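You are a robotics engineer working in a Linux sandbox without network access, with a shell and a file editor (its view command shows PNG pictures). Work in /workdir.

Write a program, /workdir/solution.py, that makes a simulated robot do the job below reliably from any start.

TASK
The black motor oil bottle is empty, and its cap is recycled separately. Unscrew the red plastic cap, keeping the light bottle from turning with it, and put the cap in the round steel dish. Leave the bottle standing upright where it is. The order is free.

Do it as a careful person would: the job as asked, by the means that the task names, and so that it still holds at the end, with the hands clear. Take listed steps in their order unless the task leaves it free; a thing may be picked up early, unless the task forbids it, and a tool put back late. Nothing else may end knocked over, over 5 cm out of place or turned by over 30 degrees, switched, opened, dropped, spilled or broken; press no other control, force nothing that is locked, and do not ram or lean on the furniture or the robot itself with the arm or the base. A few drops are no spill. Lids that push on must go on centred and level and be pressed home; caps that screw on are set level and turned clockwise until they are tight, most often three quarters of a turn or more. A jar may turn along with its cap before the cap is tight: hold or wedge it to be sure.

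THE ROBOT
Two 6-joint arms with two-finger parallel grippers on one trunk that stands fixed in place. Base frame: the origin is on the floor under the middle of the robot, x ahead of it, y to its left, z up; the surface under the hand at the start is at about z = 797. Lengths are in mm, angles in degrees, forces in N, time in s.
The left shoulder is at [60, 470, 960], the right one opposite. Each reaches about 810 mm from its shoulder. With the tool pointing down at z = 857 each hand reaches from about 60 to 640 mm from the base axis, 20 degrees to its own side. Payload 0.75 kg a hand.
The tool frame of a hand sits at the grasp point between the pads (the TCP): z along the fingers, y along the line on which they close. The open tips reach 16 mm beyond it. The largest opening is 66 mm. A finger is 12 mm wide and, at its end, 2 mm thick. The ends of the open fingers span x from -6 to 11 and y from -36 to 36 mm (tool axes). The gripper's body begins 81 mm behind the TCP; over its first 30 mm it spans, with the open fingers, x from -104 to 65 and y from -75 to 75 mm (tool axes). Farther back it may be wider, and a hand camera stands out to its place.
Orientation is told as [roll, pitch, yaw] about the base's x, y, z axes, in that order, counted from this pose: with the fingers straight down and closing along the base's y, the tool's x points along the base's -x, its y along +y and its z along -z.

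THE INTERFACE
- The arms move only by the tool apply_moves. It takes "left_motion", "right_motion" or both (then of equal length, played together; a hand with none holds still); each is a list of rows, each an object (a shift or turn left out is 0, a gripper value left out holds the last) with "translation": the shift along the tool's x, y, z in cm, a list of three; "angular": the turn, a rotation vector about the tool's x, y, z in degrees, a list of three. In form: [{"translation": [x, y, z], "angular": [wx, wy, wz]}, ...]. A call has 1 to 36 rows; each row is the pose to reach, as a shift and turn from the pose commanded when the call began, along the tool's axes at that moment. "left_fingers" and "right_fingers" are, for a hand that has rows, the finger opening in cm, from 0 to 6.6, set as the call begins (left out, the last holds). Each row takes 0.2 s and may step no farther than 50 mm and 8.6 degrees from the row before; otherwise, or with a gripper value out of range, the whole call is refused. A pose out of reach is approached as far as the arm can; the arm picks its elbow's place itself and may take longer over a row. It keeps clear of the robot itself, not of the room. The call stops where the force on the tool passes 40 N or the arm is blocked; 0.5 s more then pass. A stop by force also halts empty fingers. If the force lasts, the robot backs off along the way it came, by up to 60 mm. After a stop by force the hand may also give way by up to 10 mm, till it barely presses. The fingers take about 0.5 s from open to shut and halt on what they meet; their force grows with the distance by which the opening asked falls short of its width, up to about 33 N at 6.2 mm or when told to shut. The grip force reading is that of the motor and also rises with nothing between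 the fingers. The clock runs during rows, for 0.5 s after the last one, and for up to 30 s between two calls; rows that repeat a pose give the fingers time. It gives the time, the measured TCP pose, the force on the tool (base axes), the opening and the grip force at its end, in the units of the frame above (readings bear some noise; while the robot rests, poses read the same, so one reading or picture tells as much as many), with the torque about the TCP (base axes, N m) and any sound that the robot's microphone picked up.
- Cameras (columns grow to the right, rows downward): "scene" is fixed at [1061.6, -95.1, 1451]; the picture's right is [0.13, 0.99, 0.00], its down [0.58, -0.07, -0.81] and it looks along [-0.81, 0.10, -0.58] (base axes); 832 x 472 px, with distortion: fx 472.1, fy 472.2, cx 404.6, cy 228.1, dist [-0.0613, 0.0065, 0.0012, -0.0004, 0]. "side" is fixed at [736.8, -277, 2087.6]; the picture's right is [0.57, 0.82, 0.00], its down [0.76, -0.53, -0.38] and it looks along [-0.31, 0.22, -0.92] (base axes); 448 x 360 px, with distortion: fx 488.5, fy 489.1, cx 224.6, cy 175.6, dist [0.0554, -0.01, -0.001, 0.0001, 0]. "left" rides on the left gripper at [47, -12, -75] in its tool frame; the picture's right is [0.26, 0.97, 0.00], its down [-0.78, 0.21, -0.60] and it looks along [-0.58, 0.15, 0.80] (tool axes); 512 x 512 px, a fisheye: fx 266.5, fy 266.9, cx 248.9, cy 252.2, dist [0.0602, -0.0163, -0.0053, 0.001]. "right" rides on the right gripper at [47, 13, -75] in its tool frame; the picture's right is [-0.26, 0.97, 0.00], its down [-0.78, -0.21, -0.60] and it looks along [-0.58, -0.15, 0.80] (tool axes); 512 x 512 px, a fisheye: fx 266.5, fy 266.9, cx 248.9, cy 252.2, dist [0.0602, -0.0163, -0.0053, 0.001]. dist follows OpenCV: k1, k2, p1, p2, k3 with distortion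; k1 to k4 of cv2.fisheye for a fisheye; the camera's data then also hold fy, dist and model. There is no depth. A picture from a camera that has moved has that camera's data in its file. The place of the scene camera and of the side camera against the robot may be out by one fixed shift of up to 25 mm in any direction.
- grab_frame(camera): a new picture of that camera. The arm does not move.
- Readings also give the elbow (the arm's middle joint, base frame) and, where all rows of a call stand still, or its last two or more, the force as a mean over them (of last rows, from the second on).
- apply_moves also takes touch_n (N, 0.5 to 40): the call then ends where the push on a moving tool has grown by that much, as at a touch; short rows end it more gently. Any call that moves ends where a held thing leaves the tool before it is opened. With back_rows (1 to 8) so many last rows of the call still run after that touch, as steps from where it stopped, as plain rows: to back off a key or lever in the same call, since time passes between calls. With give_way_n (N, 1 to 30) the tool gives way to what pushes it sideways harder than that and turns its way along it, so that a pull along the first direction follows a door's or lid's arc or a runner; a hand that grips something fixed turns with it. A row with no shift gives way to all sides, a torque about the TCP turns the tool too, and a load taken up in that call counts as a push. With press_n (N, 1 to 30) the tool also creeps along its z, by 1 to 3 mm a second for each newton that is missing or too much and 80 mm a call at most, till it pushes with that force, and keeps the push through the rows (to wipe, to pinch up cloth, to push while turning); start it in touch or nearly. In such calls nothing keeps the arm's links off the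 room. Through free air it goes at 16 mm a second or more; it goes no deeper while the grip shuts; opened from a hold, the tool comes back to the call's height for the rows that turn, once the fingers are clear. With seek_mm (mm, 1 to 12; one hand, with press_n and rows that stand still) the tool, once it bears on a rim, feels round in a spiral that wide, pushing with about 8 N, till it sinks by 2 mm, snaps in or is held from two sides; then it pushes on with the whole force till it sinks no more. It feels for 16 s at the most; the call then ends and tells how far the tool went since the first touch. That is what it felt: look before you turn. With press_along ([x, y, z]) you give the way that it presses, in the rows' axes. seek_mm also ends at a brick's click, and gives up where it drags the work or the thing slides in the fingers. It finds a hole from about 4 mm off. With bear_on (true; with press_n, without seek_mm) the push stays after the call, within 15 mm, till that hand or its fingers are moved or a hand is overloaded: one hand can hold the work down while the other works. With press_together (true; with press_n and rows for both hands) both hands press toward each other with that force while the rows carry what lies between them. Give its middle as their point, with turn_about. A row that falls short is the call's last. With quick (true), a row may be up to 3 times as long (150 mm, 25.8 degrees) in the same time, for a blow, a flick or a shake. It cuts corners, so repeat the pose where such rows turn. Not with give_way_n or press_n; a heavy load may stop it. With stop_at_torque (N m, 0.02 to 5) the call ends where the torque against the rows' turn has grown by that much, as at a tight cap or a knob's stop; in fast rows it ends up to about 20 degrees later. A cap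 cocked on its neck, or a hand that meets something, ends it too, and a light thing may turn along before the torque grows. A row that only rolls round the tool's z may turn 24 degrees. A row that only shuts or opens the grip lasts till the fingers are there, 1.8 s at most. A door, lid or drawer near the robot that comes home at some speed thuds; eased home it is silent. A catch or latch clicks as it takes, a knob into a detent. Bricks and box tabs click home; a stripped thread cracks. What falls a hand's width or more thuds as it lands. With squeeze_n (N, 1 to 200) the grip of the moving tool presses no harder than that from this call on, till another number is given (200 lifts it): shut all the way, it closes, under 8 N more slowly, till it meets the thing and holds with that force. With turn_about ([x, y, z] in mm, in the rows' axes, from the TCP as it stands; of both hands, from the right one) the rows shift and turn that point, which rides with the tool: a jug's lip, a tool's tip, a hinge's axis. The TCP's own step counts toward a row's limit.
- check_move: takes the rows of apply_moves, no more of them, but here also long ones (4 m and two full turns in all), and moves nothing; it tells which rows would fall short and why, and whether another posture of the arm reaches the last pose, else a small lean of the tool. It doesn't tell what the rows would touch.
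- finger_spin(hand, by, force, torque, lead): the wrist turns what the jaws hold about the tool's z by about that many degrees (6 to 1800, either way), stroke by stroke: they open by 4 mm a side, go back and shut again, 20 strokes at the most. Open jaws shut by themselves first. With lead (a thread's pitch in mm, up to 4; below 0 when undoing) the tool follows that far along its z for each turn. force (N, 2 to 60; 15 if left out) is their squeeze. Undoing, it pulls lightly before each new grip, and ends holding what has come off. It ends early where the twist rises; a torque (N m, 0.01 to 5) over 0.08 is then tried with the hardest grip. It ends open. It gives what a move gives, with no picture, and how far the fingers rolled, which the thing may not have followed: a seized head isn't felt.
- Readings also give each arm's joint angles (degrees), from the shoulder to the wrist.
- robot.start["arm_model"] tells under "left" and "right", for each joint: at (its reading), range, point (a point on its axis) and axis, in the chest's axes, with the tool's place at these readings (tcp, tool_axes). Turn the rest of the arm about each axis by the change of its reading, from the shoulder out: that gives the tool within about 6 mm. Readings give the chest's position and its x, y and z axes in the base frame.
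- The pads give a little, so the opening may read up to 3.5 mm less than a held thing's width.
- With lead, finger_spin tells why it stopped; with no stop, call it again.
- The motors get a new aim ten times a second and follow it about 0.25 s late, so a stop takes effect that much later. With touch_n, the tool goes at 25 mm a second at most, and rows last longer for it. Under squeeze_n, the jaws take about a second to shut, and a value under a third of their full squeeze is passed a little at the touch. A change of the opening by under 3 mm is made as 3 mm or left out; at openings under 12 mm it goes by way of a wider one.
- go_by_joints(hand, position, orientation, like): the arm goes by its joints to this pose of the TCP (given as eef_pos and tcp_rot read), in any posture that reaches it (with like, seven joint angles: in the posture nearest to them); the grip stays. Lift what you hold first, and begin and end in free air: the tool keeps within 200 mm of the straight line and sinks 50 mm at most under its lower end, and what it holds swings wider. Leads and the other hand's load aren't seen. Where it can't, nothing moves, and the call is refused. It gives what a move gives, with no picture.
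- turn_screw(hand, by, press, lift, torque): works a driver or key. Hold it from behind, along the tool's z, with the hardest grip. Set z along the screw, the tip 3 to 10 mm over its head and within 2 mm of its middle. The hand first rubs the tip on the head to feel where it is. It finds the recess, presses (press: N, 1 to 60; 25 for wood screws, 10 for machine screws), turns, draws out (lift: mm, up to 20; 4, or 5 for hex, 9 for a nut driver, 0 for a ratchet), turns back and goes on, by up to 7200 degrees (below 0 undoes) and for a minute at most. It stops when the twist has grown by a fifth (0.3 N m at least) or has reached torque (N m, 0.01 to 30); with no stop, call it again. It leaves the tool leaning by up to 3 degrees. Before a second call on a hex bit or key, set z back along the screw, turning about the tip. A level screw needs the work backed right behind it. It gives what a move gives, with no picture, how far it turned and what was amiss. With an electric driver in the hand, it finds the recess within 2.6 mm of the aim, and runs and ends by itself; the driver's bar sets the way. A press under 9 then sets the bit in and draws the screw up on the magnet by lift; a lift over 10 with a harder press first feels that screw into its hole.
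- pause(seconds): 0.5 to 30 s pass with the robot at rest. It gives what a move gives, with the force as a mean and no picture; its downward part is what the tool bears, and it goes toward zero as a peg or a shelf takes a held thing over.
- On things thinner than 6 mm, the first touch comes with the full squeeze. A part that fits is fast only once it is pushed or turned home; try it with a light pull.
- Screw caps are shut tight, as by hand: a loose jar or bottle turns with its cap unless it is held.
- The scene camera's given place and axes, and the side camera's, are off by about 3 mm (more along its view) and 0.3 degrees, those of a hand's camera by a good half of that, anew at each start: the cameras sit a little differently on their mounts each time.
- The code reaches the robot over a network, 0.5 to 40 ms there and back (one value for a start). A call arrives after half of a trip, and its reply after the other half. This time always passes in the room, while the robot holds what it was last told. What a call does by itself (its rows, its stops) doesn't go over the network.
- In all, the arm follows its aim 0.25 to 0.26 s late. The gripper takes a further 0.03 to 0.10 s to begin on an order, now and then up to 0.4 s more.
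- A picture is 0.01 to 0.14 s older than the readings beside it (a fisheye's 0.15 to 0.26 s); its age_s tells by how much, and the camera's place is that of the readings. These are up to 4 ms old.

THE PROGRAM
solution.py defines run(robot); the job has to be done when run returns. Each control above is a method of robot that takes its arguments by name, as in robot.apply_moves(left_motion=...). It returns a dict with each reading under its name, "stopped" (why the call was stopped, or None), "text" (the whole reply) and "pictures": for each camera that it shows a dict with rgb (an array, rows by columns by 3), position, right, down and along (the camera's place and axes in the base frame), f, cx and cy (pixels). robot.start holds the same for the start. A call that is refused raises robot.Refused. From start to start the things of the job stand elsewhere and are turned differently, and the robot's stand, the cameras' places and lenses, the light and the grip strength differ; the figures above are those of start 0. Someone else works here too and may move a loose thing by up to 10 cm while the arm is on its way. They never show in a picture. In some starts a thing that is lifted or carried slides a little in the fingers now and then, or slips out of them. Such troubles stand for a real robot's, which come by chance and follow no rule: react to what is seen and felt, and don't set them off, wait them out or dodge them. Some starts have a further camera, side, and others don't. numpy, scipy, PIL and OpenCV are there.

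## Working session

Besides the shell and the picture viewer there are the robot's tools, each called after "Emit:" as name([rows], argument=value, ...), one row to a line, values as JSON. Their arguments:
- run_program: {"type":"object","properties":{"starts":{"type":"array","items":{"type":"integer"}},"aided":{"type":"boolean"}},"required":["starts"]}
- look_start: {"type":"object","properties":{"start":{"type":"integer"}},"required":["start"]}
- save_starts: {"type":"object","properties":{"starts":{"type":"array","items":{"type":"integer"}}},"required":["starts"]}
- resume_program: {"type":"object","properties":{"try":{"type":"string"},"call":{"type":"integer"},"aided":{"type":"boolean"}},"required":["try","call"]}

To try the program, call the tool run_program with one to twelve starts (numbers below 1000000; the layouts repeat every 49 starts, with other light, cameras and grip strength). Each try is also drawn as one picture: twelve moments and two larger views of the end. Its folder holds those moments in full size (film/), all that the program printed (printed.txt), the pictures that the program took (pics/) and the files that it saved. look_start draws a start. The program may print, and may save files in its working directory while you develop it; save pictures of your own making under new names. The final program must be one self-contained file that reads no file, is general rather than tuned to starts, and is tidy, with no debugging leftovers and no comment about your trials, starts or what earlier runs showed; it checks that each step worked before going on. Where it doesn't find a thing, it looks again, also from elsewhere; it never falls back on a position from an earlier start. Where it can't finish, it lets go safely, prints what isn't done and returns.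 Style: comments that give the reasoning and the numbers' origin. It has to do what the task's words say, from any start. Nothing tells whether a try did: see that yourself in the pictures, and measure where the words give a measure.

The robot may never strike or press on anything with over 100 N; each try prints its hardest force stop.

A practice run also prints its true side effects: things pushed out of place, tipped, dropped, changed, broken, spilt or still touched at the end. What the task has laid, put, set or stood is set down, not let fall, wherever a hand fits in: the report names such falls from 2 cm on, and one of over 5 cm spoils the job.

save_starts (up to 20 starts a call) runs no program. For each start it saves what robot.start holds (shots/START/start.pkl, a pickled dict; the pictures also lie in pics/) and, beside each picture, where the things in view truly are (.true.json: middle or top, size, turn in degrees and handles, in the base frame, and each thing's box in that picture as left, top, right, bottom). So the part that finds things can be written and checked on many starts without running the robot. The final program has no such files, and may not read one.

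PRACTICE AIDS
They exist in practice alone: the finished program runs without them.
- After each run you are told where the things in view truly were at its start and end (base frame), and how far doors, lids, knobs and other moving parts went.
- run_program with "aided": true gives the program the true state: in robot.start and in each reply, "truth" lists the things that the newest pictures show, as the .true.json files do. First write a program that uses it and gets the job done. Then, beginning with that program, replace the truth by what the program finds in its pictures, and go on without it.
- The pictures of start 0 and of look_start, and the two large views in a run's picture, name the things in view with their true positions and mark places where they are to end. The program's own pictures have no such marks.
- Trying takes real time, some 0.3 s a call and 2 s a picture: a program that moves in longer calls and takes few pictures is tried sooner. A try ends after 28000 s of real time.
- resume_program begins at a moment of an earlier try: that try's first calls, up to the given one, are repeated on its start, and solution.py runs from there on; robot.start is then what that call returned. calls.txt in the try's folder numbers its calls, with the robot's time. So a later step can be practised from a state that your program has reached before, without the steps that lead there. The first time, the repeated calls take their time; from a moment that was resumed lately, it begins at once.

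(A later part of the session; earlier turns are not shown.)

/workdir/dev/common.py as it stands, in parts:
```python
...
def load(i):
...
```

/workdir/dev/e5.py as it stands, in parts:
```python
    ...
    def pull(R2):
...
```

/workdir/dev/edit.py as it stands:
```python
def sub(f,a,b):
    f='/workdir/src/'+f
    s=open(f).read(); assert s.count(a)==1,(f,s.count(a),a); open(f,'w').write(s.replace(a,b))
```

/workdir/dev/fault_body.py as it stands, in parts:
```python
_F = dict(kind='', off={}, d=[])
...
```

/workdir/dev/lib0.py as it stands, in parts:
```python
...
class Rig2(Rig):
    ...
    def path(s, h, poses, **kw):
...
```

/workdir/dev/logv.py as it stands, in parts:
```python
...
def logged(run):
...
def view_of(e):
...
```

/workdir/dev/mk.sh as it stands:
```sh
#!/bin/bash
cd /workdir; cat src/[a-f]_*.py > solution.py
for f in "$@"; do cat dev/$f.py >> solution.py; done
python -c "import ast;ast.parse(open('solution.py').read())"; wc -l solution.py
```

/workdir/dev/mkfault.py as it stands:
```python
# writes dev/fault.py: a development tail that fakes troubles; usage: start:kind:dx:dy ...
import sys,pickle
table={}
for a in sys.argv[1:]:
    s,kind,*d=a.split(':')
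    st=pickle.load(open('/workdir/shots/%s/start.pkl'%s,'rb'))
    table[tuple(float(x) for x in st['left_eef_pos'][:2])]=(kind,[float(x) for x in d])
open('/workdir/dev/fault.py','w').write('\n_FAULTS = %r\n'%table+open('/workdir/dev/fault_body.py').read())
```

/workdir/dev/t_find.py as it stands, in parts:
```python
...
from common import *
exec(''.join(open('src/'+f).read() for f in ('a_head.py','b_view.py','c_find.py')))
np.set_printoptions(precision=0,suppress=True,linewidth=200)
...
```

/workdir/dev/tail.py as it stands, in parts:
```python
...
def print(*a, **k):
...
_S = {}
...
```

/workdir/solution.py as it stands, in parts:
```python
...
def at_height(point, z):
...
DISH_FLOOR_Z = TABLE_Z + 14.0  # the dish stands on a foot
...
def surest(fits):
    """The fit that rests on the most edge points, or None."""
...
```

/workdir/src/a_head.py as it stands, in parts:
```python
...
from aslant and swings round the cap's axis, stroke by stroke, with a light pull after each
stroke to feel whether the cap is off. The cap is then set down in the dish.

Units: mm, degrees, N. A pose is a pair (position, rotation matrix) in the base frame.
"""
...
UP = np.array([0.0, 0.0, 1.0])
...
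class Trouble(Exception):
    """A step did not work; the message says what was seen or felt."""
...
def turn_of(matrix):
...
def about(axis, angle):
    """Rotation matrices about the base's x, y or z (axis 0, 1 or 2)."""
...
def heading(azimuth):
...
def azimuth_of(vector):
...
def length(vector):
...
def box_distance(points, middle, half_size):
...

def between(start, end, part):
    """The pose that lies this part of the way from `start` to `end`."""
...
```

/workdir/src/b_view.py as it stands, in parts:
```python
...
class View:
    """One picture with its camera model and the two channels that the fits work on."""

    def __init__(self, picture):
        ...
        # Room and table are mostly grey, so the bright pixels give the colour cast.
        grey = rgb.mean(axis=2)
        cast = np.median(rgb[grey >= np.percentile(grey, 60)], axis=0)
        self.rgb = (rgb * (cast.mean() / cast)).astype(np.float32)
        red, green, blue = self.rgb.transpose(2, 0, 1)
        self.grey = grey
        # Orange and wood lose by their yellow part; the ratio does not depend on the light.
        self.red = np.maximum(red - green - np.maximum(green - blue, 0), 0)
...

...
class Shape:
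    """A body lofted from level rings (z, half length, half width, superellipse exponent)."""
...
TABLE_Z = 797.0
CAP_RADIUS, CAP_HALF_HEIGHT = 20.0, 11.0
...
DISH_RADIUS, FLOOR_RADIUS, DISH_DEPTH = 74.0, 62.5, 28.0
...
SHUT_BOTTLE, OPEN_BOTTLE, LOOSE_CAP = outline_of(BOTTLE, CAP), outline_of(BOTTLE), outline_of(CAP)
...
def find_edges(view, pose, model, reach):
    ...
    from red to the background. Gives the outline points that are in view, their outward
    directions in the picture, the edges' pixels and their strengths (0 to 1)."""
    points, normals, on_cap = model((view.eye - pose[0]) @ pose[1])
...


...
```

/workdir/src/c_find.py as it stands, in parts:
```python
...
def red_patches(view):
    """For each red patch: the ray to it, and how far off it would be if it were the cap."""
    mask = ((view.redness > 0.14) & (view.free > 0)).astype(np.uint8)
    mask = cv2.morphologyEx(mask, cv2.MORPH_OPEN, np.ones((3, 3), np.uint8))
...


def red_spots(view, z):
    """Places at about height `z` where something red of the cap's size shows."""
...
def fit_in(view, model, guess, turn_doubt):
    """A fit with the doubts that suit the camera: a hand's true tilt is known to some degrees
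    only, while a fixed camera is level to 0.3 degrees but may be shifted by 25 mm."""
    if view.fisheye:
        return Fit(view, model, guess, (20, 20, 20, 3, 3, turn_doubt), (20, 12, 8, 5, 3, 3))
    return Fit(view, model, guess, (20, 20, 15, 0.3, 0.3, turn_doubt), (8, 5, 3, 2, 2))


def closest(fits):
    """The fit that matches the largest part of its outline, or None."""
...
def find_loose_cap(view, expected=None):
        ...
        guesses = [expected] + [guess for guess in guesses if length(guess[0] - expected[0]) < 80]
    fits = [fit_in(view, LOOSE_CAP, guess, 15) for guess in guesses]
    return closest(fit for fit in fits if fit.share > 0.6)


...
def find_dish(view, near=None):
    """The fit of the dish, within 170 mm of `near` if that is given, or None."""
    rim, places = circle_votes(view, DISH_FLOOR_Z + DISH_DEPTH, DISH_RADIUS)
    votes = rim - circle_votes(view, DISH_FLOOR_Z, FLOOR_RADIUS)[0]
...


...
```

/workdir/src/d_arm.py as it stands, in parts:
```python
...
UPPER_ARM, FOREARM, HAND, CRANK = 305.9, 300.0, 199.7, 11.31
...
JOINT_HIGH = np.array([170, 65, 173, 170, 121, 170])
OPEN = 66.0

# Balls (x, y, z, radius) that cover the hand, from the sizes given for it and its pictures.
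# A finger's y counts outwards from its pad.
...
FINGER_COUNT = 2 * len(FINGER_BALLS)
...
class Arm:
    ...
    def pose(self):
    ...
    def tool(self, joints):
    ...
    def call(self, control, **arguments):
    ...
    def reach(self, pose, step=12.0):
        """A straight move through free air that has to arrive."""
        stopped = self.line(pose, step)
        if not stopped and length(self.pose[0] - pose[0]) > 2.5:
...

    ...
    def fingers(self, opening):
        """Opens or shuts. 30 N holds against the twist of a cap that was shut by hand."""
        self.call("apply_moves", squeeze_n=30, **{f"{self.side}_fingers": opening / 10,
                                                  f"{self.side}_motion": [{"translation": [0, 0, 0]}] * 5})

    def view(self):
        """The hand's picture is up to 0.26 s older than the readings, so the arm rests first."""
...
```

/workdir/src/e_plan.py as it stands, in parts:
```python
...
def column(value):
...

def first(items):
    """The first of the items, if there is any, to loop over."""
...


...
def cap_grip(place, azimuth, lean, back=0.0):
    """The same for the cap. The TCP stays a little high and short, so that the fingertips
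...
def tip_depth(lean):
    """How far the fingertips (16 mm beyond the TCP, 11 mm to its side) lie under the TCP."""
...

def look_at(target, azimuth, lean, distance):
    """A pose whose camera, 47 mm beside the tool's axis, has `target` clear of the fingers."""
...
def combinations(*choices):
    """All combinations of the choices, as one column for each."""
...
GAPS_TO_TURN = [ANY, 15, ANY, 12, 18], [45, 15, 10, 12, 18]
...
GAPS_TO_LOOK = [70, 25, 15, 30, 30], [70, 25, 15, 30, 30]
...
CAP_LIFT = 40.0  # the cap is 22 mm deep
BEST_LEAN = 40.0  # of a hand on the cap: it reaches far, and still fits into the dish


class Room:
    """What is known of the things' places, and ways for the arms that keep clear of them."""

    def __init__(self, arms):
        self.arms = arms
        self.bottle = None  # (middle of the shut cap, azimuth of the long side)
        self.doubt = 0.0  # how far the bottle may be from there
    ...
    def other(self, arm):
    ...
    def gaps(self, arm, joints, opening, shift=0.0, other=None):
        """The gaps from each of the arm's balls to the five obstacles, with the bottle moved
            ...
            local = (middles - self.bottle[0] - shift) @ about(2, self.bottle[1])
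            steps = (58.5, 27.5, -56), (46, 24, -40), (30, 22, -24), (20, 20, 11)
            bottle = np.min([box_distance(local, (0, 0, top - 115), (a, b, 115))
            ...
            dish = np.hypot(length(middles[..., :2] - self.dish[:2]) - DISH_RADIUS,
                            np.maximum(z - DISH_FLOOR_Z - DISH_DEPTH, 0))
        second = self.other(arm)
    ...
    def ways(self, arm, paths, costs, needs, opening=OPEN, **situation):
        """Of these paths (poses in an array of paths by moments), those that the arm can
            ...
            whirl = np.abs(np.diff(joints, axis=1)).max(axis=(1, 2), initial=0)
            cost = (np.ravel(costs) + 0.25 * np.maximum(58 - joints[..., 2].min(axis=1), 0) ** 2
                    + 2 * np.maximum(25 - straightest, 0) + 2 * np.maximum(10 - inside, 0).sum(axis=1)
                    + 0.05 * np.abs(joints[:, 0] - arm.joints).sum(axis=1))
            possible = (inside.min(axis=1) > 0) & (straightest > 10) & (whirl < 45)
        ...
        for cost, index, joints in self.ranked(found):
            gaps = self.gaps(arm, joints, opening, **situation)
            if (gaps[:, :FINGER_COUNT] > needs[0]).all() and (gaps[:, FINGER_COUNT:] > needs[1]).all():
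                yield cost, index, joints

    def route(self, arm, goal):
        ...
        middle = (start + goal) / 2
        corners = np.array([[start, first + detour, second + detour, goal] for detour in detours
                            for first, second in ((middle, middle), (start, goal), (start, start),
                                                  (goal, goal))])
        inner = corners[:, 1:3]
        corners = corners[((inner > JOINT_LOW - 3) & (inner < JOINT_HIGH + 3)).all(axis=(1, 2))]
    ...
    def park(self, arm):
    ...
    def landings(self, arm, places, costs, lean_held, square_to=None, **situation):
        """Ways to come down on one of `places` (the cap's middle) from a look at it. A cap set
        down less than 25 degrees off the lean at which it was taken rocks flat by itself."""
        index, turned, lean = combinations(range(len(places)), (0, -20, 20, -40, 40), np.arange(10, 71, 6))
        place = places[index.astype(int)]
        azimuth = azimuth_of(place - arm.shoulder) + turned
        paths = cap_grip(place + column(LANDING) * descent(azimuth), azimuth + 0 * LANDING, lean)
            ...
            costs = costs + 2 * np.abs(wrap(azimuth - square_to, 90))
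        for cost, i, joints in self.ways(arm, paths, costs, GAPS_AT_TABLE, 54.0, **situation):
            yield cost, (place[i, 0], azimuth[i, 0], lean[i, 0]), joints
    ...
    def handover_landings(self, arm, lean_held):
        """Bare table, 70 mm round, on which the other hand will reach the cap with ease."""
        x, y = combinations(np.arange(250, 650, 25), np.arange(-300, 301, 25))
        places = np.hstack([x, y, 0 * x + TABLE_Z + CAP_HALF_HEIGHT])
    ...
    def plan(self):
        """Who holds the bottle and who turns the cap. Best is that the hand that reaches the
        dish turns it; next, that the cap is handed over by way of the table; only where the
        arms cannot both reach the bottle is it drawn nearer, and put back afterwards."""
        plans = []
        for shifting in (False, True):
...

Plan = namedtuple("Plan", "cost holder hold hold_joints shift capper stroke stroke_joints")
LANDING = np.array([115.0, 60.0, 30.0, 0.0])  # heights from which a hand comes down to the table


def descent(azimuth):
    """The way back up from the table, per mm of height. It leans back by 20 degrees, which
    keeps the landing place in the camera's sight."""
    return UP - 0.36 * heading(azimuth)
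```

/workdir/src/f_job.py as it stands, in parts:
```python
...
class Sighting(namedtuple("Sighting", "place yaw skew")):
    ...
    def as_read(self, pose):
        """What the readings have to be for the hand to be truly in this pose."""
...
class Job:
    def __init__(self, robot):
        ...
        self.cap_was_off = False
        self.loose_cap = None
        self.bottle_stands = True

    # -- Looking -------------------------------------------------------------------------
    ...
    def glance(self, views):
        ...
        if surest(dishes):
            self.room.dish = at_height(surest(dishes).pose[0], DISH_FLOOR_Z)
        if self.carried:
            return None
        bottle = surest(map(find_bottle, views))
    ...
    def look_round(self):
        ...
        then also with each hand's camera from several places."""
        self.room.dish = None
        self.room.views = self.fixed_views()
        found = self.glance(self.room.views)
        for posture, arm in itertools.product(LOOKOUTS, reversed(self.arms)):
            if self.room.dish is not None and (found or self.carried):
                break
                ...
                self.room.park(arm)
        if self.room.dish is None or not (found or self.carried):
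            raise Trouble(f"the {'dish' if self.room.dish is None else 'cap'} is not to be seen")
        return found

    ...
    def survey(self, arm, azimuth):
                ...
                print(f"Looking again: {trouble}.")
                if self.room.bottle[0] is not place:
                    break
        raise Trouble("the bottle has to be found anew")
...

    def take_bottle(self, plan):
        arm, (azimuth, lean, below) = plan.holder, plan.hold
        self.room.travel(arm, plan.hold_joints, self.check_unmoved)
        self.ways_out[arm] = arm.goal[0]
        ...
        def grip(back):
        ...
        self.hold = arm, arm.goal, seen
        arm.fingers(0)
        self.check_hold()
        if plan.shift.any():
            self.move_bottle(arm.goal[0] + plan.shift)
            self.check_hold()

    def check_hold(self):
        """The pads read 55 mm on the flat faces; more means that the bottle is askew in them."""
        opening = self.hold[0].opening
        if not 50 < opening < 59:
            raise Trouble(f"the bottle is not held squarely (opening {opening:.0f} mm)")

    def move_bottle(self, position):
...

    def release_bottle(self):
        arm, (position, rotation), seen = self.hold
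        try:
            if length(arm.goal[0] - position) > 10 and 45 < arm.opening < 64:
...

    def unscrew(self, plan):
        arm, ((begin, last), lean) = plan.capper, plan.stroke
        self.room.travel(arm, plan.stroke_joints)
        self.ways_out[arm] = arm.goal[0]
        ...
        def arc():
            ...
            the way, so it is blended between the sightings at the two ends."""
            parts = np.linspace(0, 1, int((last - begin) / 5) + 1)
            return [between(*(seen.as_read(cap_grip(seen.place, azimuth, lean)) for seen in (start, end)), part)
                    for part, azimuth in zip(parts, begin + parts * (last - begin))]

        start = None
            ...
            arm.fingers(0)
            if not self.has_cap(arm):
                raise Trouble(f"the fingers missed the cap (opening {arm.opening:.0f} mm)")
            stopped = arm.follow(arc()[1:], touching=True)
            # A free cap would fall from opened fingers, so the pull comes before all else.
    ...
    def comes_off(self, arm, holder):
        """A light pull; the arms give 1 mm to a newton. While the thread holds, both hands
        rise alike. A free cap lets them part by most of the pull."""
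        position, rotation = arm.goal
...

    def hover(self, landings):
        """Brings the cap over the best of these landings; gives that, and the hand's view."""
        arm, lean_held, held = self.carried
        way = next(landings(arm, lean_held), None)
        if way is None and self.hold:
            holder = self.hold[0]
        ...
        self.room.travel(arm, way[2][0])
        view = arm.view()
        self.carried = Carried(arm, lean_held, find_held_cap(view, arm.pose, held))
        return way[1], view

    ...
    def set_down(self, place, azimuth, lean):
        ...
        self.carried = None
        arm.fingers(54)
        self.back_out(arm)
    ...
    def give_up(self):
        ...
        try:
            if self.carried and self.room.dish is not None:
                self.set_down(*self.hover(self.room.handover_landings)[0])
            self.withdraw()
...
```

```bash
cd /workdir && cat > /tmp/v/e.py <<'E'
exec(open('/workdir/dev/edit.py').read())
sub('c_find.py','''    fits = [fit_in(view, LOOSE_CAP, guess, 15) for guess in guesses]
    return closest(fit for fit in fits if fit.share > 0.6)
''','''    if view.fisheye:
        # An upturned cap has an inner rim too; a fit that starts too large meets the outer one first.
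        guesses += [(view.eye + 0.85 * (place - view.eye), rotation) for place, rotation in guesses]
    fits = [fit_in(view, LOOSE_CAP, guess, 15) for guess in guesses]
    return closest(fit for fit in fits if fit.share > 0.7)
''')
sub('f_job.py','''        arm, lean_held, held = self.carried
        way = next''','''        arm, lean_held, held = self.carried
        self.check_cap()
        way = next''')
sub('f_job.py','''        view = arm.view()
        self.carried = Carried(arm, lean_held, find_held_cap''','''        view = arm.view()
        self.check_cap()
        self.carried = Carried(arm, lean_held, find_held_cap''')
sub('f_job.py','''        if not self.has_cap(arm):
            raise Trouble("the cap has slipped out")
        if arm.pose''','''        self.check_cap()
        if arm.pose''')
sub('f_job.py','''    def hover(self, landings):''','''    def check_cap(self):
        if not self.has_cap(self.carried.arm):
            raise Trouble("the cap has slipped out of the fingers")

    def hover(self, landings):''')
sub('f_job.py','''                arm.fingers(0)
                if not self.has_cap(arm):
                    print("The cap has slipped out of the fingers.")
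                    self.carried = None
            empty = not (self.carried and arm is self.carried.arm)
            if empty and arm.opening < 50:
                arm.fingers(OPEN)
            self.back_out(arm)
            self.room.park(arm)
            if empty and arm.opening < OPEN - 3:
                arm.fingers(OPEN)
''','''                arm.fingers(0)
                if not self.has_cap(arm):
                    self.carried = None
            elif arm.opening < 50:
                arm.fingers(OPEN)
            self.back_out(arm)
            self.room.park(arm)
            if arm.opening < OPEN - 3 and not (self.carried and arm is self.carried.arm):
                arm.fingers(OPEN)
''')
E
python /tmp/v/e.py && cat > /tmp/v/s.py <<'E'
import sys,glob,os,json; sys.path.insert(0,'/workdir/dev')
from logv import *
from PIL import Image
for d in sorted(glob.glob('/workdir/runs/01[3-7]_*')):
    if 'on the table' not in open(d+'/trace.txt').read(): continue
    out=[]
    for f in sorted(glob.glob(d+'/pics/*_s*.png'))[-8:]:
        j=json.load(open(f[:-4]+'.json')); v=View(dict(j,rgb=np.array(Image.open(f))))
        G=[(s,np.eye(3)) for s in red_spots(v,808)]+[(s,about(2,y)@about(1,90)) for y in range(0,180,30) for s in red_spots(v,817)]
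        fits=[fit_in(v,LOOSE_CAP,g,15) for g in G]; seen=[]
        for x in sorted(fits,key=lambda x:-x.share):
            if x.share>0.5 and all(length(x.pose[0]-y.pose[0])>40 for y in seen): seen.append(x)
        out.append(os.path.basename(f)[4:6]+':'+','.join('%.2f@%d/%d%s'%(x.share,x.pose[0][0],x.pose[0][1],'S' if abs(x.pose[1][2,2])<.7 else '') for x in seen))
    print(os.path.basename(d),*dict.fromkeys(o for o in out if len(o)>3))
E
python /tmp/v/s.py | cut -c1-330
```

```text
013_start15 sc:0.98@404/-19 si:0.99@407/-24 si:0.72@601/-94 si:0.97@601/-96 sc:0.85@594/-84
013_start17 sc:0.98@402/-76 si:0.94@392/-70 si:0.85@396/-66 si:0.99@634/-135 sc:0.72@640/-153
013_start19 sc:0.97@335/-107 si:0.97@333/-100 si:0.66@332/-98 si:0.98@583/-115 sc:0.80@588/-135S
014_start26 sc:0.99@340/152 si:0.94@353/149 si:0.67@355/148 si:0.96@676/-213 sc:0.86@652/-211 si:0.89@676/-213
014_start29 sc:0.98@371/136 si:0.91@377/143 si:0.69@382/142 si:0.68@672/-151 si:0.98@672/-152 si:0.99@672/-152 sc:0.75@662/-169
014_start30 sc:0.99@334/-69 si:0.97@349/-69 si:0.71@676/-121S si:0.88@677/-124 si:0.86@677/-124 sc:0.86@654/-124 si:0.87@677/-124
015_start55 sc:0.99@285/-99 si:0.95@304/-104 sc:0.91@547/-138 si:0.80@584/-158
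015_start59 si:0.59@337/213S si:0.58@338/212S sc:0.99@337/-78 si:0.95@340/-62 sc:0.83@649/-139 si:0.99@658/-118
016_start14 si:0.74@577/-194 sc:0.74@634/-133 si:0.71@662/-132
016_start26 sc:0.99@335/150 sc:0.84@654/-214
016_start6 si:0.56@211/292S sc:0.97@356/-92 sc:0.95@573/-164S
017_start1 sc:0.96@430/20 si:0.84@439/11 sc:0.96@430/21 si:0.77@439/11 sc:0.96@578/-102
017_start12 sc:0.99@403/-24 si:0.99@410/-15 sc:0.83@638/-211S si:0.98@652/-207
017_start14 sc:0.95@610/-336 sc:0.94@610/-336 si:0.88@622/-337 si:0.89@658/-126S
017_start18 sc:0.98@379/-169 si:0.85@386/-176 si:0.86@386/-176 sc:0.89@643/-204 si:0.77@655/-224
017_start26 sc:0.98@433/162 si:0.93@447/156 sc:0.98@432/162 si:0.94@447/156 sc:0.96@338/138 si:0.95@354/132 sc:0.96@651/-212 si:0.89@673/-214
017_start5 sc:0.75@402/-121S si:0.71@407/-111S sc:0.96@401/-121S si:0.88@407/-111S sc:0.87@553/-55S si:0.67@564/-42
017_start9 si:0.68@461/-183S sc:0.98@453/-186 si:0.95@461/-184 sc:0.90@575/-162 si:0.92@592/-169
```

```bash
cd /workdir && cat > /tmp/v/s.py <<'E'
import glob,re,numpy as np
F=[];F2=[];T=[];N=[]
for f in sorted(glob.glob('/workdir/runs/01[3-7]_*/trace.txt')):
    L=[l for l in open(f) if 'truth' not in l]; n=0
    for i,l in enumerate(L):
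        if l.startswith('PULL'):
            n+=1
            j=i-1
            while 'fing0' not in L[j]: j-=1
            seg=[x for x in L[j+1:i] if 'follow' in x and ' o [' in x]
            if not seg: continue
            z=[]
            for x in seg:
                v=[np.array(m.split(),float) for m in re.findall(r'\[([^\]]*)\]',x)]
                z.append((v[0][2],v[3][2],float(re.search(r'F (\d+)',x).group(1))))
            z=np.array(z); part=(z[1:,0]-z[1:,1])-(z[0,0]-z[0,1]); name=f.split('/')[-2]
            if 'True' in l: T.append((round(part[1],1),round(part[0],1),name)); N.append(n)
            elif len(part)==2: F.append((round(part[0],1),name,z[1,2]))
            else: F2.append((round(part[1],1),round(part[0],1),name,n,z[2,2]))
print('held, first pull',len(F),sorted(F)[-5:], 'max force',max(x[2] for x in F))
print('held, second pull',len(F2)); [print('  ',*x) for x in sorted(F2)[-12:]]
print('free',len(T)); [print('  ',*x) for x in sorted(T)[:8]]; print(sorted(x[1] for x in T)[:8]); print(np.bincount(N))
E
python /tmp/v/s.py
```

```text
held, first pull 219 [(np.float64(1.0), '014_start28', np.float64(13.0)), (np.float64(1.0), '014_start28', np.float64(13.0)), (np.float64(1.0), '014_start31', np.float64(35.0)), (np.float64(1.5), '014_start35', np.float64(28.0)), (np.float64(3.6), '015_start52', np.float64(23.0))] max force 38.0
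held, second pull 6
   5.3 5.0 013_start24 1 21.0
   5.5 5.3 016_start0 6 23.0
   6.5 6.1 016_start14 1 28.0
   7.2 7.1 013_start16 1 17.0
   8.2 7.9 016_start18 1 23.0
   14.6 7.6 016_start9 6 16.0
free 55
   15.8 5.6 016_start12
   17.0 7.4 013_start25
   17.6 7.1 016_start9
   17.9 11.6 015_start49
   18.2 12.2 013_start17
   19.3 13.5 014_start26
   19.5 9.7 015_start54
   19.6 10.7 013_start5
[np.float64(5.6), np.float64(6.6), np.float64(6.8), np.float64(6.9), np.float64(7.1), np.float64(7.4), np.float64(8.3), np.float64(8.7)]
[ 0  0  0  0 29  4  4 17  1]
```

```bash
cd /workdir && cat > /tmp/v/e.py <<'E'
exec(open('/workdir/dev/edit.py').read())
sub('f_job.py','''        self.loose_cap = None
        self.bottle_stands''','''        self.loose_cap = None
        self.dish_in_sight = False
        self.bottle_stands''')
sub('f_job.py','''            self.room.dish = at_height(surest(dishes).pose[0], DISH_FLOOR_Z)
''','''            self.room.dish = at_height(surest(dishes).pose[0], DISH_FLOOR_Z)
            self.dish_in_sight = True
''')
sub('f_job.py','''        self.room.dish = None
        self.room.views''','''        self.dish_in_sight = False
        self.room.views''')
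sub('f_job.py',"if self.room.dish is not None and (found or self.carried):","if self.dish_in_sight and (found or self.carried):")
sub('f_job.py','''        if self.room.dish is None or not (found or self.carried):
            raise Trouble(f"the {'dish' if self.room.dish is None else 'cap'} is not to be seen")
''','''        if not (self.dish_in_sight and (found or self.carried)):
            raise Trouble(f"the {'cap' if self.dish_in_sight else 'dish'} is not to be seen")
''')
sub('f_job.py',"            if self.carried and self.room.dish is not None:\n","            if self.carried:\n")
E
python /tmp/v/e.py; dev/mk.sh; awk 'length>100{print FILENAME":"FNR": "$0}' src/*.py; python -m pyflakes solution.py 2>&1 | head; python - <<'E'
import ast,re,collections
s=open('/workdir/solution.py').read(); t=ast.parse(s)
names=collections.Counter(re.findall(r'[A-Za-z_]\w*',s))
for n in ast.walk(t):
    if isinstance(n,(ast.FunctionDef,ast.ClassDef)) and names[n.name]<2: print('unused def',n.name)
    if isinstance(n,ast.Name) and isinstance(n.ctx,ast.Store) and names[n.id]<2: print('unused',n.id,n.lineno)
    if isinstance(n,ast.FunctionDef):
        loads={x.id for x in ast.walk(n) if isinstance(x,ast.Name) and isinstance(x.ctx,ast.Load)}
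        for x in ast.walk(n):
            if isinstance(x,ast.Name) and isinstance(x.ctx,ast.Store) and x.id not in loads and x.id!='_': print('unused local',n.name,x.id)
        for a in n.args.args:
            if a.arg not in loads and a.arg not in('self','cls'): print('unused arg',n.name,a.arg)
E
```

```text
1406 solution.py
src/b_view.py:109: CAP = Shape([(-11.3, 19, 19, 2), (-10.8, 19.4, 19.4, 2), (9.8, 19.4, 19.4, 2), (11.3, 18, 18, 2)], 3)
src/b_view.py:111:                 (-70, 58.5, 27.4, 4.7), (-62, 57, 27, 4.3), (-54, 52, 25, 4.2), (-46, 43.2, 23, 3.8),
src/c_find.py:19:     across, down = (columns - view.centre[0]) / view.focal[0], (rows - view.centre[1]) / view.focal[1]
src/c_find.py:92:     to 0.95, and one side alone up to 0.5. Glare eats into the cap's edge, so less is asked there."""
src/c_find.py:96:         fits.append(fit_in(view, SHUT_BOTTLE, closest(fits).pose, 15))  # from afar it may stop short
src/c_find.py:111:         # An upturned cap has an inner rim too; a fit that starts too large meets the outer one first.
src/d_arm.py:56:         rotation = forearm @ about(2, self.sign * q[3]) @ about(1, q[4]) @ about(2, self.sign * q[5])
src/d_arm.py:141:         steps = max(length(pose[0] - self.goal[0]) / step, length(turn_of(pose[1] @ self.goal[1].T)) / 4)
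src/d_arm.py:166:             raise Trouble(f"the {self.side} arm did not arrive ({stopped or f'{short:.0f} mm short'})")
src/d_arm.py:171:                                                   f"{self.side}_motion": [{"translation": [0, 0, 0]}] * 5})
src/e_plan.py:88:         costs += min(10 * self.setbacks, 40) * np.random.default_rng(self.setbacks).random(len(costs))
src/e_plan.py:126:                     + 2 * np.maximum(25 - straightest, 0) + 2 * np.maximum(10 - inside, 0).sum(axis=1)
src/e_plan.py:132:             if (gaps[:, :FINGER_COUNT] > needs[0]).all() and (gaps[:, FINGER_COUNT:] > needs[1]).all():
src/e_plan.py:155:             near_ends = np.minimum(gaps[0] + column(gone[i]) / 4, gaps[-1] + column(gone[i, -1] - gone[i]) / 4)
src/e_plan.py:201:         middle, sweep, lean = combinations(azimuth_of(place - arm.shoulder) + np.arange(-75, 76, 15),
src/e_plan.py:208:         for cost, i, joints in self.ways(arm, paths, costs, GAPS_TO_TURN, shift=shift, other=holder_joints):
src/e_plan.py:214:         index, turned, lean = combinations(range(len(places)), (0, -20, 20, -40, 40), np.arange(10, 71, 6))
src/e_plan.py:219:         costs = costs[index.astype(int)] + 0.1 * np.abs(turned) + 0.5 * tilt + 3 * np.maximum(tilt - 20, 0)
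src/e_plan.py:231:         return self.landings(arm, places, np.ravel(0.5 * nearer + 5 * higher), lean_held, **situation)
src/e_plan.py:243:         disc = np.concatenate([radius * heading(np.arange(0, 360, 20)) for radius in (15, 35, 55, 70)])
src/e_plan.py:245:         costs = (600 * (1 - bare) + 0.5 * np.maximum(length(places - self.other(arm).shoulder) - 620, 0)
src/e_plan.py:259:             new = box_distance(swept @ about(2, yaw), 0, (85, 55, 1)) > 0  # not under the bottle now
src/e_plan.py:276:                             plans.append(Plan(delivery + extra + hold_cost + cost, holder, hold, joints[0],
src/f_job.py:130:         for _, _, joints in itertools.islice(self.room.ways(arm, paths, costs, GAPS_TO_LOOK), 0, 9, 4):
src/f_job.py:151:             self.survey(arm, plan.hold[0] if plan else azimuth_of(self.room.bottle[0] - arm.shoulder))
src/f_job.py:175:             if abs(off[1]) < 2 and length(off) < 6 and length(turn_of(grip(0)[1] @ arm.pose[1].T)) < 3:
src/f_job.py:236:             return [between(*(seen.as_read(cap_grip(seen.place, azimuth, lean)) for seen in (start, end)), part)
src/f_job.py:303:             foot = at_height(seen.place, np.clip(seen.place[2] - half_height, TABLE_Z - 15, TABLE_Z + 25))
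src/f_job.py:363:         """Lowers the cap on `place` till the soft arm lags behind its command: that is the touch."""
src/f_job.py:368:         position = at_height(place - offset, place[2] - CAP_HALF_HEIGHT + max(cap_depth, tip_depth(lean)))
src/f_job.py:438:                       "The cap lies in the dish, but the bottle was not seen standing in its place.")
python3.13: No module named pyflakes
```

```bash
cd /workdir && cp -r src /tmp/v/src_before && cat dev/t_plan.py && (python dev/t_plan.py > /tmp/v/plan_before.txt 2>&1); cat > /tmp/v/e.py <<'E'
exec(open('/workdir/dev/edit.py').read())
A,B,C,D,P,J='a_head.py','b_view.py','c_find.py','d_arm.py','e_plan.py','f_job.py'
sub(A,'''stroke to feel whether the cap is off. The cap is then set down in the dish.

''','''stroke to feel whether the cap is off. The cap is then set down in the dish, by way of the
table if only the other hand reaches there. A bottle that the two arms cannot both reach is
drawn nearer for the while and put back in its place.

The things are found by fitting their outlines to the pictures: coarsely with the fixed
cameras, then with the camera of the hand that is about to touch them, since the readings
of a hand are too far off to go by. When a step fails its check, the hands withdraw and the
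work goes on from a fresh look.

''')
sub(B,'''        red, green, blue = self.rgb.transpose(2, 0, 1)
        self.grey = grey
''','''        red, green, blue = self.rgb.transpose(2, 0, 1)
''')
sub(B,'''        grey = rgb.mean(axis=2)
''','''        self.grey = grey = rgb.mean(axis=2)
''')
sub(B,'"""One picture with its camera model and the two channels that the fits work on."""','"""One picture with its camera model and the channels that the finders work on."""')
sub(B,'''CAP = Shape([(-11.3, 19, 19, 2), (-10.8, 19.4, 19.4, 2), (9.8, 19.4, 19.4, 2), (11.3, 18, 18, 2)], 3)
BOTTLE = Shape([(-215, 55, 25, 4.7), (-212, 57.5, 26.5, 4.7), (-205, 58.5, 27.4, 4.7),
                (-70, 58.5, 27.4, 4.7), (-62, 57, 27, 4.3), (-54, 52, 25, 4.2), (-46, 43.2, 23, 3.8),
                (-38, 34.5, 22, 3.6), (-30, 26, 21.6, 2.9), (-22, 19.2, 19, 2),
                (-14, 15.6, 15.6, 2), (8, 15.6, 15.6, 2)], 5)
''','''CAP = Shape([(-11.3, 19, 19, 2), (-10.8, 19.4, 19.4, 2), (9.8, 19.4, 19.4, 2),
             (11.3, 18, 18, 2)], step=3)
BOTTLE = Shape([(-215, 55, 25, 4.7), (-212, 57.5, 26.5, 4.7), (-205, 58.5, 27.4, 4.7),
                (-70, 58.5, 27.4, 4.7), (-62, 57, 27, 4.3), (-54, 52, 25, 4.2),
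                (-46, 43.2, 23, 3.8), (-38, 34.5, 22, 3.6), (-30, 26, 21.6, 2.9),
                (-22, 19.2, 19, 2), (-14, 15.6, 15.6, 2), (8, 15.6, 15.6, 2)], step=5)
''')
sub(B,'''    directions in the picture, the edges' pixels and their strengths (0 to 1)."""''','''    directions in the picture, the edges' pixels, their strengths (0 to 1) and which are the
    cap's."""''')
sub(C,'''    across, down = (columns - view.centre[0]) / view.focal[0], (rows - view.centre[1]) / view.focal[1]
''','''    across = (columns - view.centre[0]) / view.focal[0]
    down = (rows - view.centre[1]) / view.focal[1]
''')
sub(C,'''    to 0.95, and one side alone up to 0.5. Glare eats into the cap's edge, so less is asked there."""''','''    to 0.95, and one side alone up to 0.5. Glare eats into the cap's edge, so less is asked of
    that. A fit from afar may stop short, so the best of each batch is run once more."""''')
sub(C,"  # from afar it may stop short","")
sub(C,"        # An upturned cap has an inner rim too; a fit that starts too large meets the outer one first.\n","        # An upturned cap shows an inner rim too; a fit that starts large meets the outer first.\n")
sub(C,'''    """For each red patch: the ray to it, and how far off it would be if it were the cap."""
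''','''    """For each red patch: the ray to it, and how far off it would be if it were the cap. The
    cap's redness is about 0.4 even in shade, that of wood and cardboard about 0.1."""
''')
sub(C,'''    """The fit of the dish, within 170 mm of `near` if that is given, or None."""
''','''    """The fit of the dish, or None. If it was at `near` before, it is sought within 170 mm
    of there: it may have been moved by 100 mm, and the cameras differ by some tens more."""
''')
sub(D,'''        rotation = forearm @ about(2, self.sign * q[3]) @ about(1, q[4]) @ about(2, self.sign * q[5])
        return elbow, elbow + FOREARM * forearm[..., 2], rotation
''','''        hand = about(2, self.sign * q[3]) @ about(1, q[4]) @ about(2, self.sign * q[5])
        return elbow, elbow + FOREARM * forearm[..., 2], forearm @ hand
''')
sub(D,'''        steps = max(length(pose[0] - self.goal[0]) / step, length(turn_of(pose[1] @ self.goal[1].T)) / 4)
''','''        steps = max(length(pose[0] - self.goal[0]) / step, angle_between(pose, self.goal) / 4)
''')
sub(A,'''def between(start''','''def angle_between(pose, other):
    return length(turn_of(pose[1] @ other[1].T))


def between(start''')
sub(D,'''            raise Trouble(f"the {self.side} arm did not arrive ({stopped or f'{short:.0f} mm short'})")
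''','''            why = stopped or f"{short:.0f} mm short"
            raise Trouble(f"the {self.side} arm did not arrive ({why})")
''')
sub(D,'''        """Opens or shuts. 30 N holds against the twist of a cap that was shut by hand."""
        self.call("apply_moves", squeeze_n=30, **{f"{self.side}_fingers": opening / 10,
                                                  f"{self.side}_motion": [{"translation": [0, 0, 0]}] * 5})
''','''        """Opens or shuts, which takes five rows. 30 N holds against the twist of a cap that
        was shut by hand."""
        self.call("apply_moves", squeeze_n=30,
                  **{f"{self.side}_fingers": opening / 10,
                     f"{self.side}_motion": [{"translation": [0, 0, 0]}] * 5})
''')
sub(D,'''        """A straight move through free air that has to arrive."""
''','''        """A straight move through free air that has to arrive. Friction leaves the arm a few
        millimetres off, so it gets a second go; 10 mm off means that something is in the way."""
''')
sub(P,'''        costs += min(10 * self.setbacks, 40) * np.random.default_rng(self.setbacks).random(len(costs))
''','''        chance = np.random.default_rng(self.setbacks).random(len(costs))
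        costs += min(10 * self.setbacks, 40) * chance
''')
sub(P,'''            cost = (np.ravel(costs) + 0.25 * np.maximum(58 - joints[..., 2].min(axis=1), 0) ** 2
                    + 2 * np.maximum(25 - straightest, 0) + 2 * np.maximum(10 - inside, 0).sum(axis=1)
''','''            cost = (np.ravel(costs) + 0.25 * excess(58 - joints[..., 2].min(axis=1)) ** 2
                    + 2 * excess(25 - straightest) + 2 * excess(10 - inside).sum(axis=1)
''')
sub(P,'''def first(items):''','''def excess(value):
    return np.maximum(value, 0)


def first(items):''')
sub(P,'''            gaps = self.gaps(arm, joints, opening, **situation)
            if (gaps[:, :FINGER_COUNT] > needs[0]).all() and (gaps[:, FINGER_COUNT:] > needs[1]).all():
''','''            fingers, rest = np.split(self.gaps(arm, joints, opening, **situation), [FINGER_COUNT], 1)
            if (fingers > needs[0]).all() and (rest > needs[1]).all():
''')
sub(P,'''            fingers, rest = np.split(self.gaps(arm, joints, opening, **situation), [FINGER_COUNT], 1)
''','''            gaps = self.gaps(arm, joints, opening, **situation)
            fingers, rest = np.split(gaps, [FINGER_COUNT], axis=1)
''')
sub(P,'''        corners = np.array([[start, first + detour, second + detour, goal] for detour in detours
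                            for first, second in ((middle, middle), (start, goal), (start, start),
                                                  (goal, goal))])
''','''        bases = (middle, middle), (start, goal), (start, start), (goal, goal)
        corners = np.array([[start, early + detour, late + detour, goal]
                            for detour in detours for early, late in bases])
''')
sub(P,'''            near_ends = np.minimum(gaps[0] + column(gone[i]) / 4, gaps[-1] + column(gone[i, -1] - gone[i]) / 4)
''','''            near_ends = np.minimum(gaps[0] + column(gone[i]) / 4,
                                   gaps[-1] + column(gone[i, -1] - gone[i]) / 4)
''')
sub(P,'''        middle, sweep, lean = combinations(azimuth_of(place - arm.shoulder) + np.arange(-75, 76, 15),
                                           (75, 55, 40), (BEST_LEAN, 30, 48, 56, 66))
''','''        middles = azimuth_of(place - arm.shoulder) + np.arange(-75, 76, 15)
        middle, sweep, lean = combinations(middles, (75, 55, 40), (BEST_LEAN, 30, 48, 56, 66))
''')
sub(P,'''        for cost, i, joints in self.ways(arm, paths, costs, GAPS_TO_TURN, shift=shift, other=holder_joints):
''','''        ways = self.ways(arm, paths, costs, GAPS_TO_TURN, shift=shift, other=holder_joints)
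        for cost, i, joints in ways:
''')
sub(P,'''        down less than 25 degrees off the lean at which it was taken rocks flat by itself."""
        index, turned, lean = combinations(range(len(places)), (0, -20, 20, -40, 40), np.arange(10, 71, 6))
        place = places[index.astype(int)]
''','''        down less than 25 degrees off the lean at which it was taken rocks flat by itself. One
        that lies on its side is taken along or across its axis, `square_to`."""
        index, turned, lean = combinations(range(len(places)), (0, -20, 20, -40, 40),
                                           np.arange(10, 71, 6))
        place, costs = places[index.astype(int)], costs[index.astype(int)]
''')
sub(P,"        costs = costs[index.astype(int)] + 0.1 * np.abs(turned) + 0.5 * tilt + 3 * np.maximum(tilt - 20, 0)\n","        costs = costs + 0.1 * np.abs(turned) + 0.5 * tilt + 3 * excess(tilt - 20)\n")
sub(P,"GAPS_AT_TABLE, 54.0, **situation","GAPS_AT_TABLE, AJAR, **situation")
sub(D,"OPEN = 66.0\n","OPEN = 66.0\nAJAR = 54.0  # lets go of the cap by 8 mm a side, and stays clear of the dish's wall\n")
sub(J,"arm.fingers(54)","arm.fingers(AJAR)")
sub(P,"        return self.landings(arm, places, np.ravel(0.5 * nearer + 5 * higher), lean_held, **situation)\n","        costs = np.ravel(0.5 * nearer + 5 * higher)\n        return self.landings(arm, places, costs, lean_held, **situation)\n")
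sub(P,'''        """Bare table, 70 mm round, on which the other hand will reach the cap with ease."""
''','''        """Bare table, 70 mm round, on which the other hand will reach the cap with ease: some
        630 mm from a shoulder at most, and with room for a hand beside the bottle."""
''')
sub(P,'''        disc = np.concatenate([radius * heading(np.arange(0, 360, 20)) for radius in (15, 35, 55, 70)])
''','''        ring = heading(np.arange(0, 360, 20))
        disc = np.concatenate([radius * ring for radius in (15, 35, 55, 70)])
''')
sub(P,'''        costs = (600 * (1 - bare) + 0.5 * np.maximum(length(places - self.other(arm).shoulder) - 620, 0)
                 + 0.5 * np.maximum(length(places - arm.shoulder) - 640, 0)
                 + 0.5 * np.maximum(190 - length((places - self.bottle[0])[:, :2]), 0))
''','''        costs = 600 * (1 - bare) + 0.5 * (excess(length(places - self.other(arm).shoulder) - 620)
                                          + excess(length(places - arm.shoulder) - 640)
                                          + excess(190 - length((places - self.bottle[0])[:, :2])))
''')
sub(P,'''            new = box_distance(swept @ about(2, yaw), 0, (85, 55, 1)) > 0  # not under the bottle now
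''','''            # The table under the bottle and in its shade cannot be judged, and is free anyway.
            new = box_distance(swept @ about(2, yaw), 0, (85, 55, 1)) > 0
''')
sub(P,'''                            plans.append(Plan(delivery + extra + hold_cost + cost, holder, hold, joints[0],
                                              shift, capper, stroke, way[0]))
''','''                            plans.append(Plan(delivery + extra + hold_cost + cost, holder, hold,
                                              joints[0], shift, capper, stroke, way[0]))
''')
sub(P,'''        arms cannot both reach the bottle is it drawn nearer, and put back afterwards."""
''','''        arms cannot both reach the bottle, or only at full stretch (a cost over 170), is it
        drawn nearer, and put back afterwards."""
''')
sub(P,'''    """What is known of the things' places, and ways for the arms that keep clear of them."""
''','''    """What is known of the things' places, and ways for the arms that keep clear of them.

    Choices are weighed by costs, counted in degrees off the best grip. On that scale a handover
    costs 70, and moving the bottle 120 and more."""
''')
sub(P,"np.maximum(z - DISH_FLOOR_Z - DISH_DEPTH, 0))","excess(z - DISH_FLOOR_Z - DISH_DEPTH))")
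sub(P,'''            steps = (58.5, 27.5, -56)''','''            # Boxes round its body, shoulder and cap: half length, half width and top.
            steps = (58.5, 27.5, -56)''')
# definitions ahead of their use
s=open('/workdir/src/'+P).read()
a=s.index('\n\nPlan = namedtuple'); s=s[:a]
s=s.replace('''def look_at(target''','''def descent(azimuth):
    """The way back up from the table, per mm of height. It leans back by 20 degrees, which
    keeps the landing place in the camera's sight."""
    return UP - 0.36 * heading(azimuth)


def look_at(target''')
s=s.replace('''and still fits into the dish
''','''and still fits into the dish
LANDING = np.array([115.0, 60.0, 30.0, 0.0])  # heights by which a hand comes down to the table

Plan = namedtuple("Plan", "cost holder hold hold_joints shift capper stroke stroke_joints")
''')
open('/workdir/src/'+P,'w').write(s)
sub(J,'''        for _, _, joints in itertools.islice(self.room.ways(arm, paths, costs, GAPS_TO_LOOK), 0, 9, 4):
''','''        ways = self.room.ways(arm, paths, costs, GAPS_TO_LOOK)
        for _, _, joints in itertools.islice(ways, 0, 9, 4):  # three that are not too much alike
''')
sub(J,'''                if self.room.bottle[0] is not place:
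''','''                if self.room.bottle[0] is not place:  # it was seen, but elsewhere
''')
sub(J,'''            self.survey(arm, plan.hold[0] if plan else azimuth_of(self.room.bottle[0] - arm.shoulder))
''','''            towards = azimuth_of(self.room.bottle[0] - arm.shoulder)
            self.survey(arm, plan.hold[0] if plan else towards)
''')
sub(J,"length(turn_of(grip(0)[1] @ arm.pose[1].T)) < 3","angle_between(grip(0), arm.pose) < 3")
sub(J,'''            parts = np.linspace(0, 1, int((last - begin) / 5) + 1)
            return [between(*(seen.as_read(cap_grip(seen.place, azimuth, lean)) for seen in (start, end)), part)
                    for part, azimuth in zip(parts, begin + parts * (last - begin))]
''','''            poses = []
            for part in np.linspace(0, 1, int((last - begin) / 5) + 1):
                azimuth = begin + part * (last - begin)
                ends = (seen.as_read(cap_grip(seen.place, azimuth, lean)) for seen in (start, end))
                poses.append(between(*ends, part))
            return poses
''')
sub(J,'''            foot = at_height(seen.place, np.clip(seen.place[2] - half_height, TABLE_Z - 15, TABLE_Z + 25))
''','''            # The table's height as this hand reads it; the cap may also lie on the mat or a tool.
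            level = np.clip(seen.place[2] - half_height, TABLE_Z - 15, TABLE_Z + 25)
            foot = at_height(seen.place, level)
''')
sub(J,'''        """Lowers the cap on `place` till the soft arm lags behind its command: that is the touch."""
''','''        """Lowers the cap on `place`, 3 mm at a time, till the soft arm lags behind its command.
        That tells the touch better than the force does, which the joints' friction swamps."""
''')
sub(J,'''        position = at_height(place - offset, place[2] - CAP_HALF_HEIGHT + max(cap_depth, tip_depth(lean)))
''','''        depth = max(cap_depth, tip_depth(lean))  # cap or fingertips, whichever touch first
        position = at_height(place - offset, place[2] - CAP_HALF_HEIGHT + depth)
''')
sub(J,'''"The cap lies in the dish, but the bottle was not seen standing in its place.")''','''"The cap lies in the dish, but the bottle was not seen in its place.")''')
sub(J,'''        """A light pull; the arms give 1 mm to a newton. While the thread holds, both hands
        rise alike. A free cap lets them part by most of the pull."""''','''        """A light pull; the arms give about 1 mm to a newton. While the thread holds, both hands
        rise alike, but for up to 8 mm of play. A free cap lets them part by most of the pull."""''')
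sub(J,'''        """The pads read 55 mm on the flat faces; more means that the bottle is askew in them."""''','''        """The pads read 54 mm on the flat faces; more means that the bottle is askew in them."""''')
sub(J,'''    def take_bottle(self, plan):
''','''    def take_bottle(self, plan):
        """Grips the bottle across its thin side, so that it cannot turn with the cap."""
''')
sub(J,'''    def release_bottle(self):
''','''    def release_bottle(self):
        """Leaves the bottle where it was taken, and looks whether it stands there."""
''')
sub(J,'''    def unscrew(self, plan):
''','''    def unscrew(self, plan):
        """Turns the cap stroke by stroke, with a look before each grip, and lifts it off."""
''')
E
python /tmp/v/e.py && dev/mk.sh && awk 'length>100{print FILENAME":"FNR": "$0}' src/*.py; python dev/t_plan.py > /tmp/v/plan_after.txt 2>&1; diff <(sed 's/[0-9.]*s$//' /tmp/v/plan_before.txt) <(sed 's/[0-9.]*s$//' /tmp/v/plan_after.txt) | head; tail -3 /tmp/v/plan_after.txt
```

```text
import sys,time,glob; sys.path.insert(0,'dev')
from common import *
exec(''.join(open(f).read() for f in sorted(glob.glob('src/[a-e]_*.py'))))
np.set_printoptions(precision=0,suppress=True,linewidth=200)
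def setq(arm,q):
    arm.readings[arm.side+'_joint angles']=np.insert(q,2,0)
for i in map(int,sys.argv[1:]) if sys.argv[1:] else range(36):
    d,T,B=load(i); t0=time.time()
    arms=[Arm(None,s,d) for s in ('left','right')]; room=Room(arms)
    for a in arms: room.route(a,PARKED); setq(a,PARKED)
    room.views=[View(d['pictures'][c]) for c in ('scene','side')]
    room.bottle=(np.array(T['lid']['centre']),T['motor oil bottle']['yaw']); room.dish=at_height(T['steel parts dish']['centre'],811)
    try:
        p=room.plan()
        if p is None: raise Trouble('none')
        s='%2d %3.0f %s lean %s q%s sh%s | %s %d q%s'%(i,p.cost,p.holder.side[0],np.array(p.hold[1:]),p.hold_joints,p.shift[:2],p.stroke[0]-azimuth_of(room.bottle[0]+p.shift-p.capper.shoulder),p.stroke[1],p.stroke_joints)
        l=next(room.dish_landings(p.capper if np.less(*room.dish_costs(p.capper,p.stroke[1])) else p.holder,p.stroke[1],other=PARKED),None)
        s+=' | %s '%('dish' if np.less(*room.dish_costs(p.capper,p.stroke[1])) else 'HAND')+('none' if l is None else '%3.0f off %.0f up %.0f lean %d q4 %.0f'%(l[0],length((l[1][0]-room.dish)[:2]),l[1][0][2]-822,l[1][2],l[2][-1][2]))
        print(s,'%.1fs'%(time.time()-t0))
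    except Trouble as e: print(i,e)
1457 solution.py
33  36 l lean [ 75. 104.] q[  27.   47.   72.   73.   90. -120.] sh[0. 0.] | [-68.   8.] 40 q[ 54.   5.  91.  10.  45. -15.] | dish  11 off 0 up 0 lean 34 q4 75 0.7s
34  54 l lean [ 87. 104.] q[ 87.  44.  90. -86.  90. 135.] sh[0. 0.] | [-38.  38.] 40 q[ 44.  22.  67.  33.  67. -57.] | dish  12 off 0 up 0 lean 34 q4 61 0.9s
35 122 r lean [ 75. 118.] q[ 75.  47.  74. -87.  65. 118.] sh[0. 0.] | [-52.  22.] 40 q[ 53.  14.  78. -24.  55.  40.] | HAND  11 off 0 up 0 lean 34 q4 64 0.3s
```

```bash
cd /workdir && cat >> dev/fault_body.py <<'E'
_fd = find_dish
def find_dish(view, near=None):
    if 'nodish' in _F['kind'] and _S['job'].cap_was_off: return None
    return _fd(view, near)
E
python - <<'E'
import sys; sys.path.insert(0,'/workdir/dev')
from logv import *
e=logged('017_start26')[16]; v=view_of(e)
for n,(x,y) in dict(floor=(450,150),lit_floor=(470,235),wood=(283,348),wood2=(200,350),fence=(380,410),cap=(245,135),cap_in=(245,185)).items(): print(n,v.redness[y-2:y+3,x-2:x+3].mean().round(2))
E
python dev/mkfault.py 5:nodish 1:droplift:40:-60:0 26:dropat:450:120:150 14:dropdish 9:dropat:520:-60:90 12:dropat:400:-100:170 && dev/mk.sh tail fault
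```

```text
floor 0.0
lit_floor 0.01
wood 0.01
wood2 0.0
fence -0.04
cap 0.25
cap_in 0.57
1592 solution.py
```

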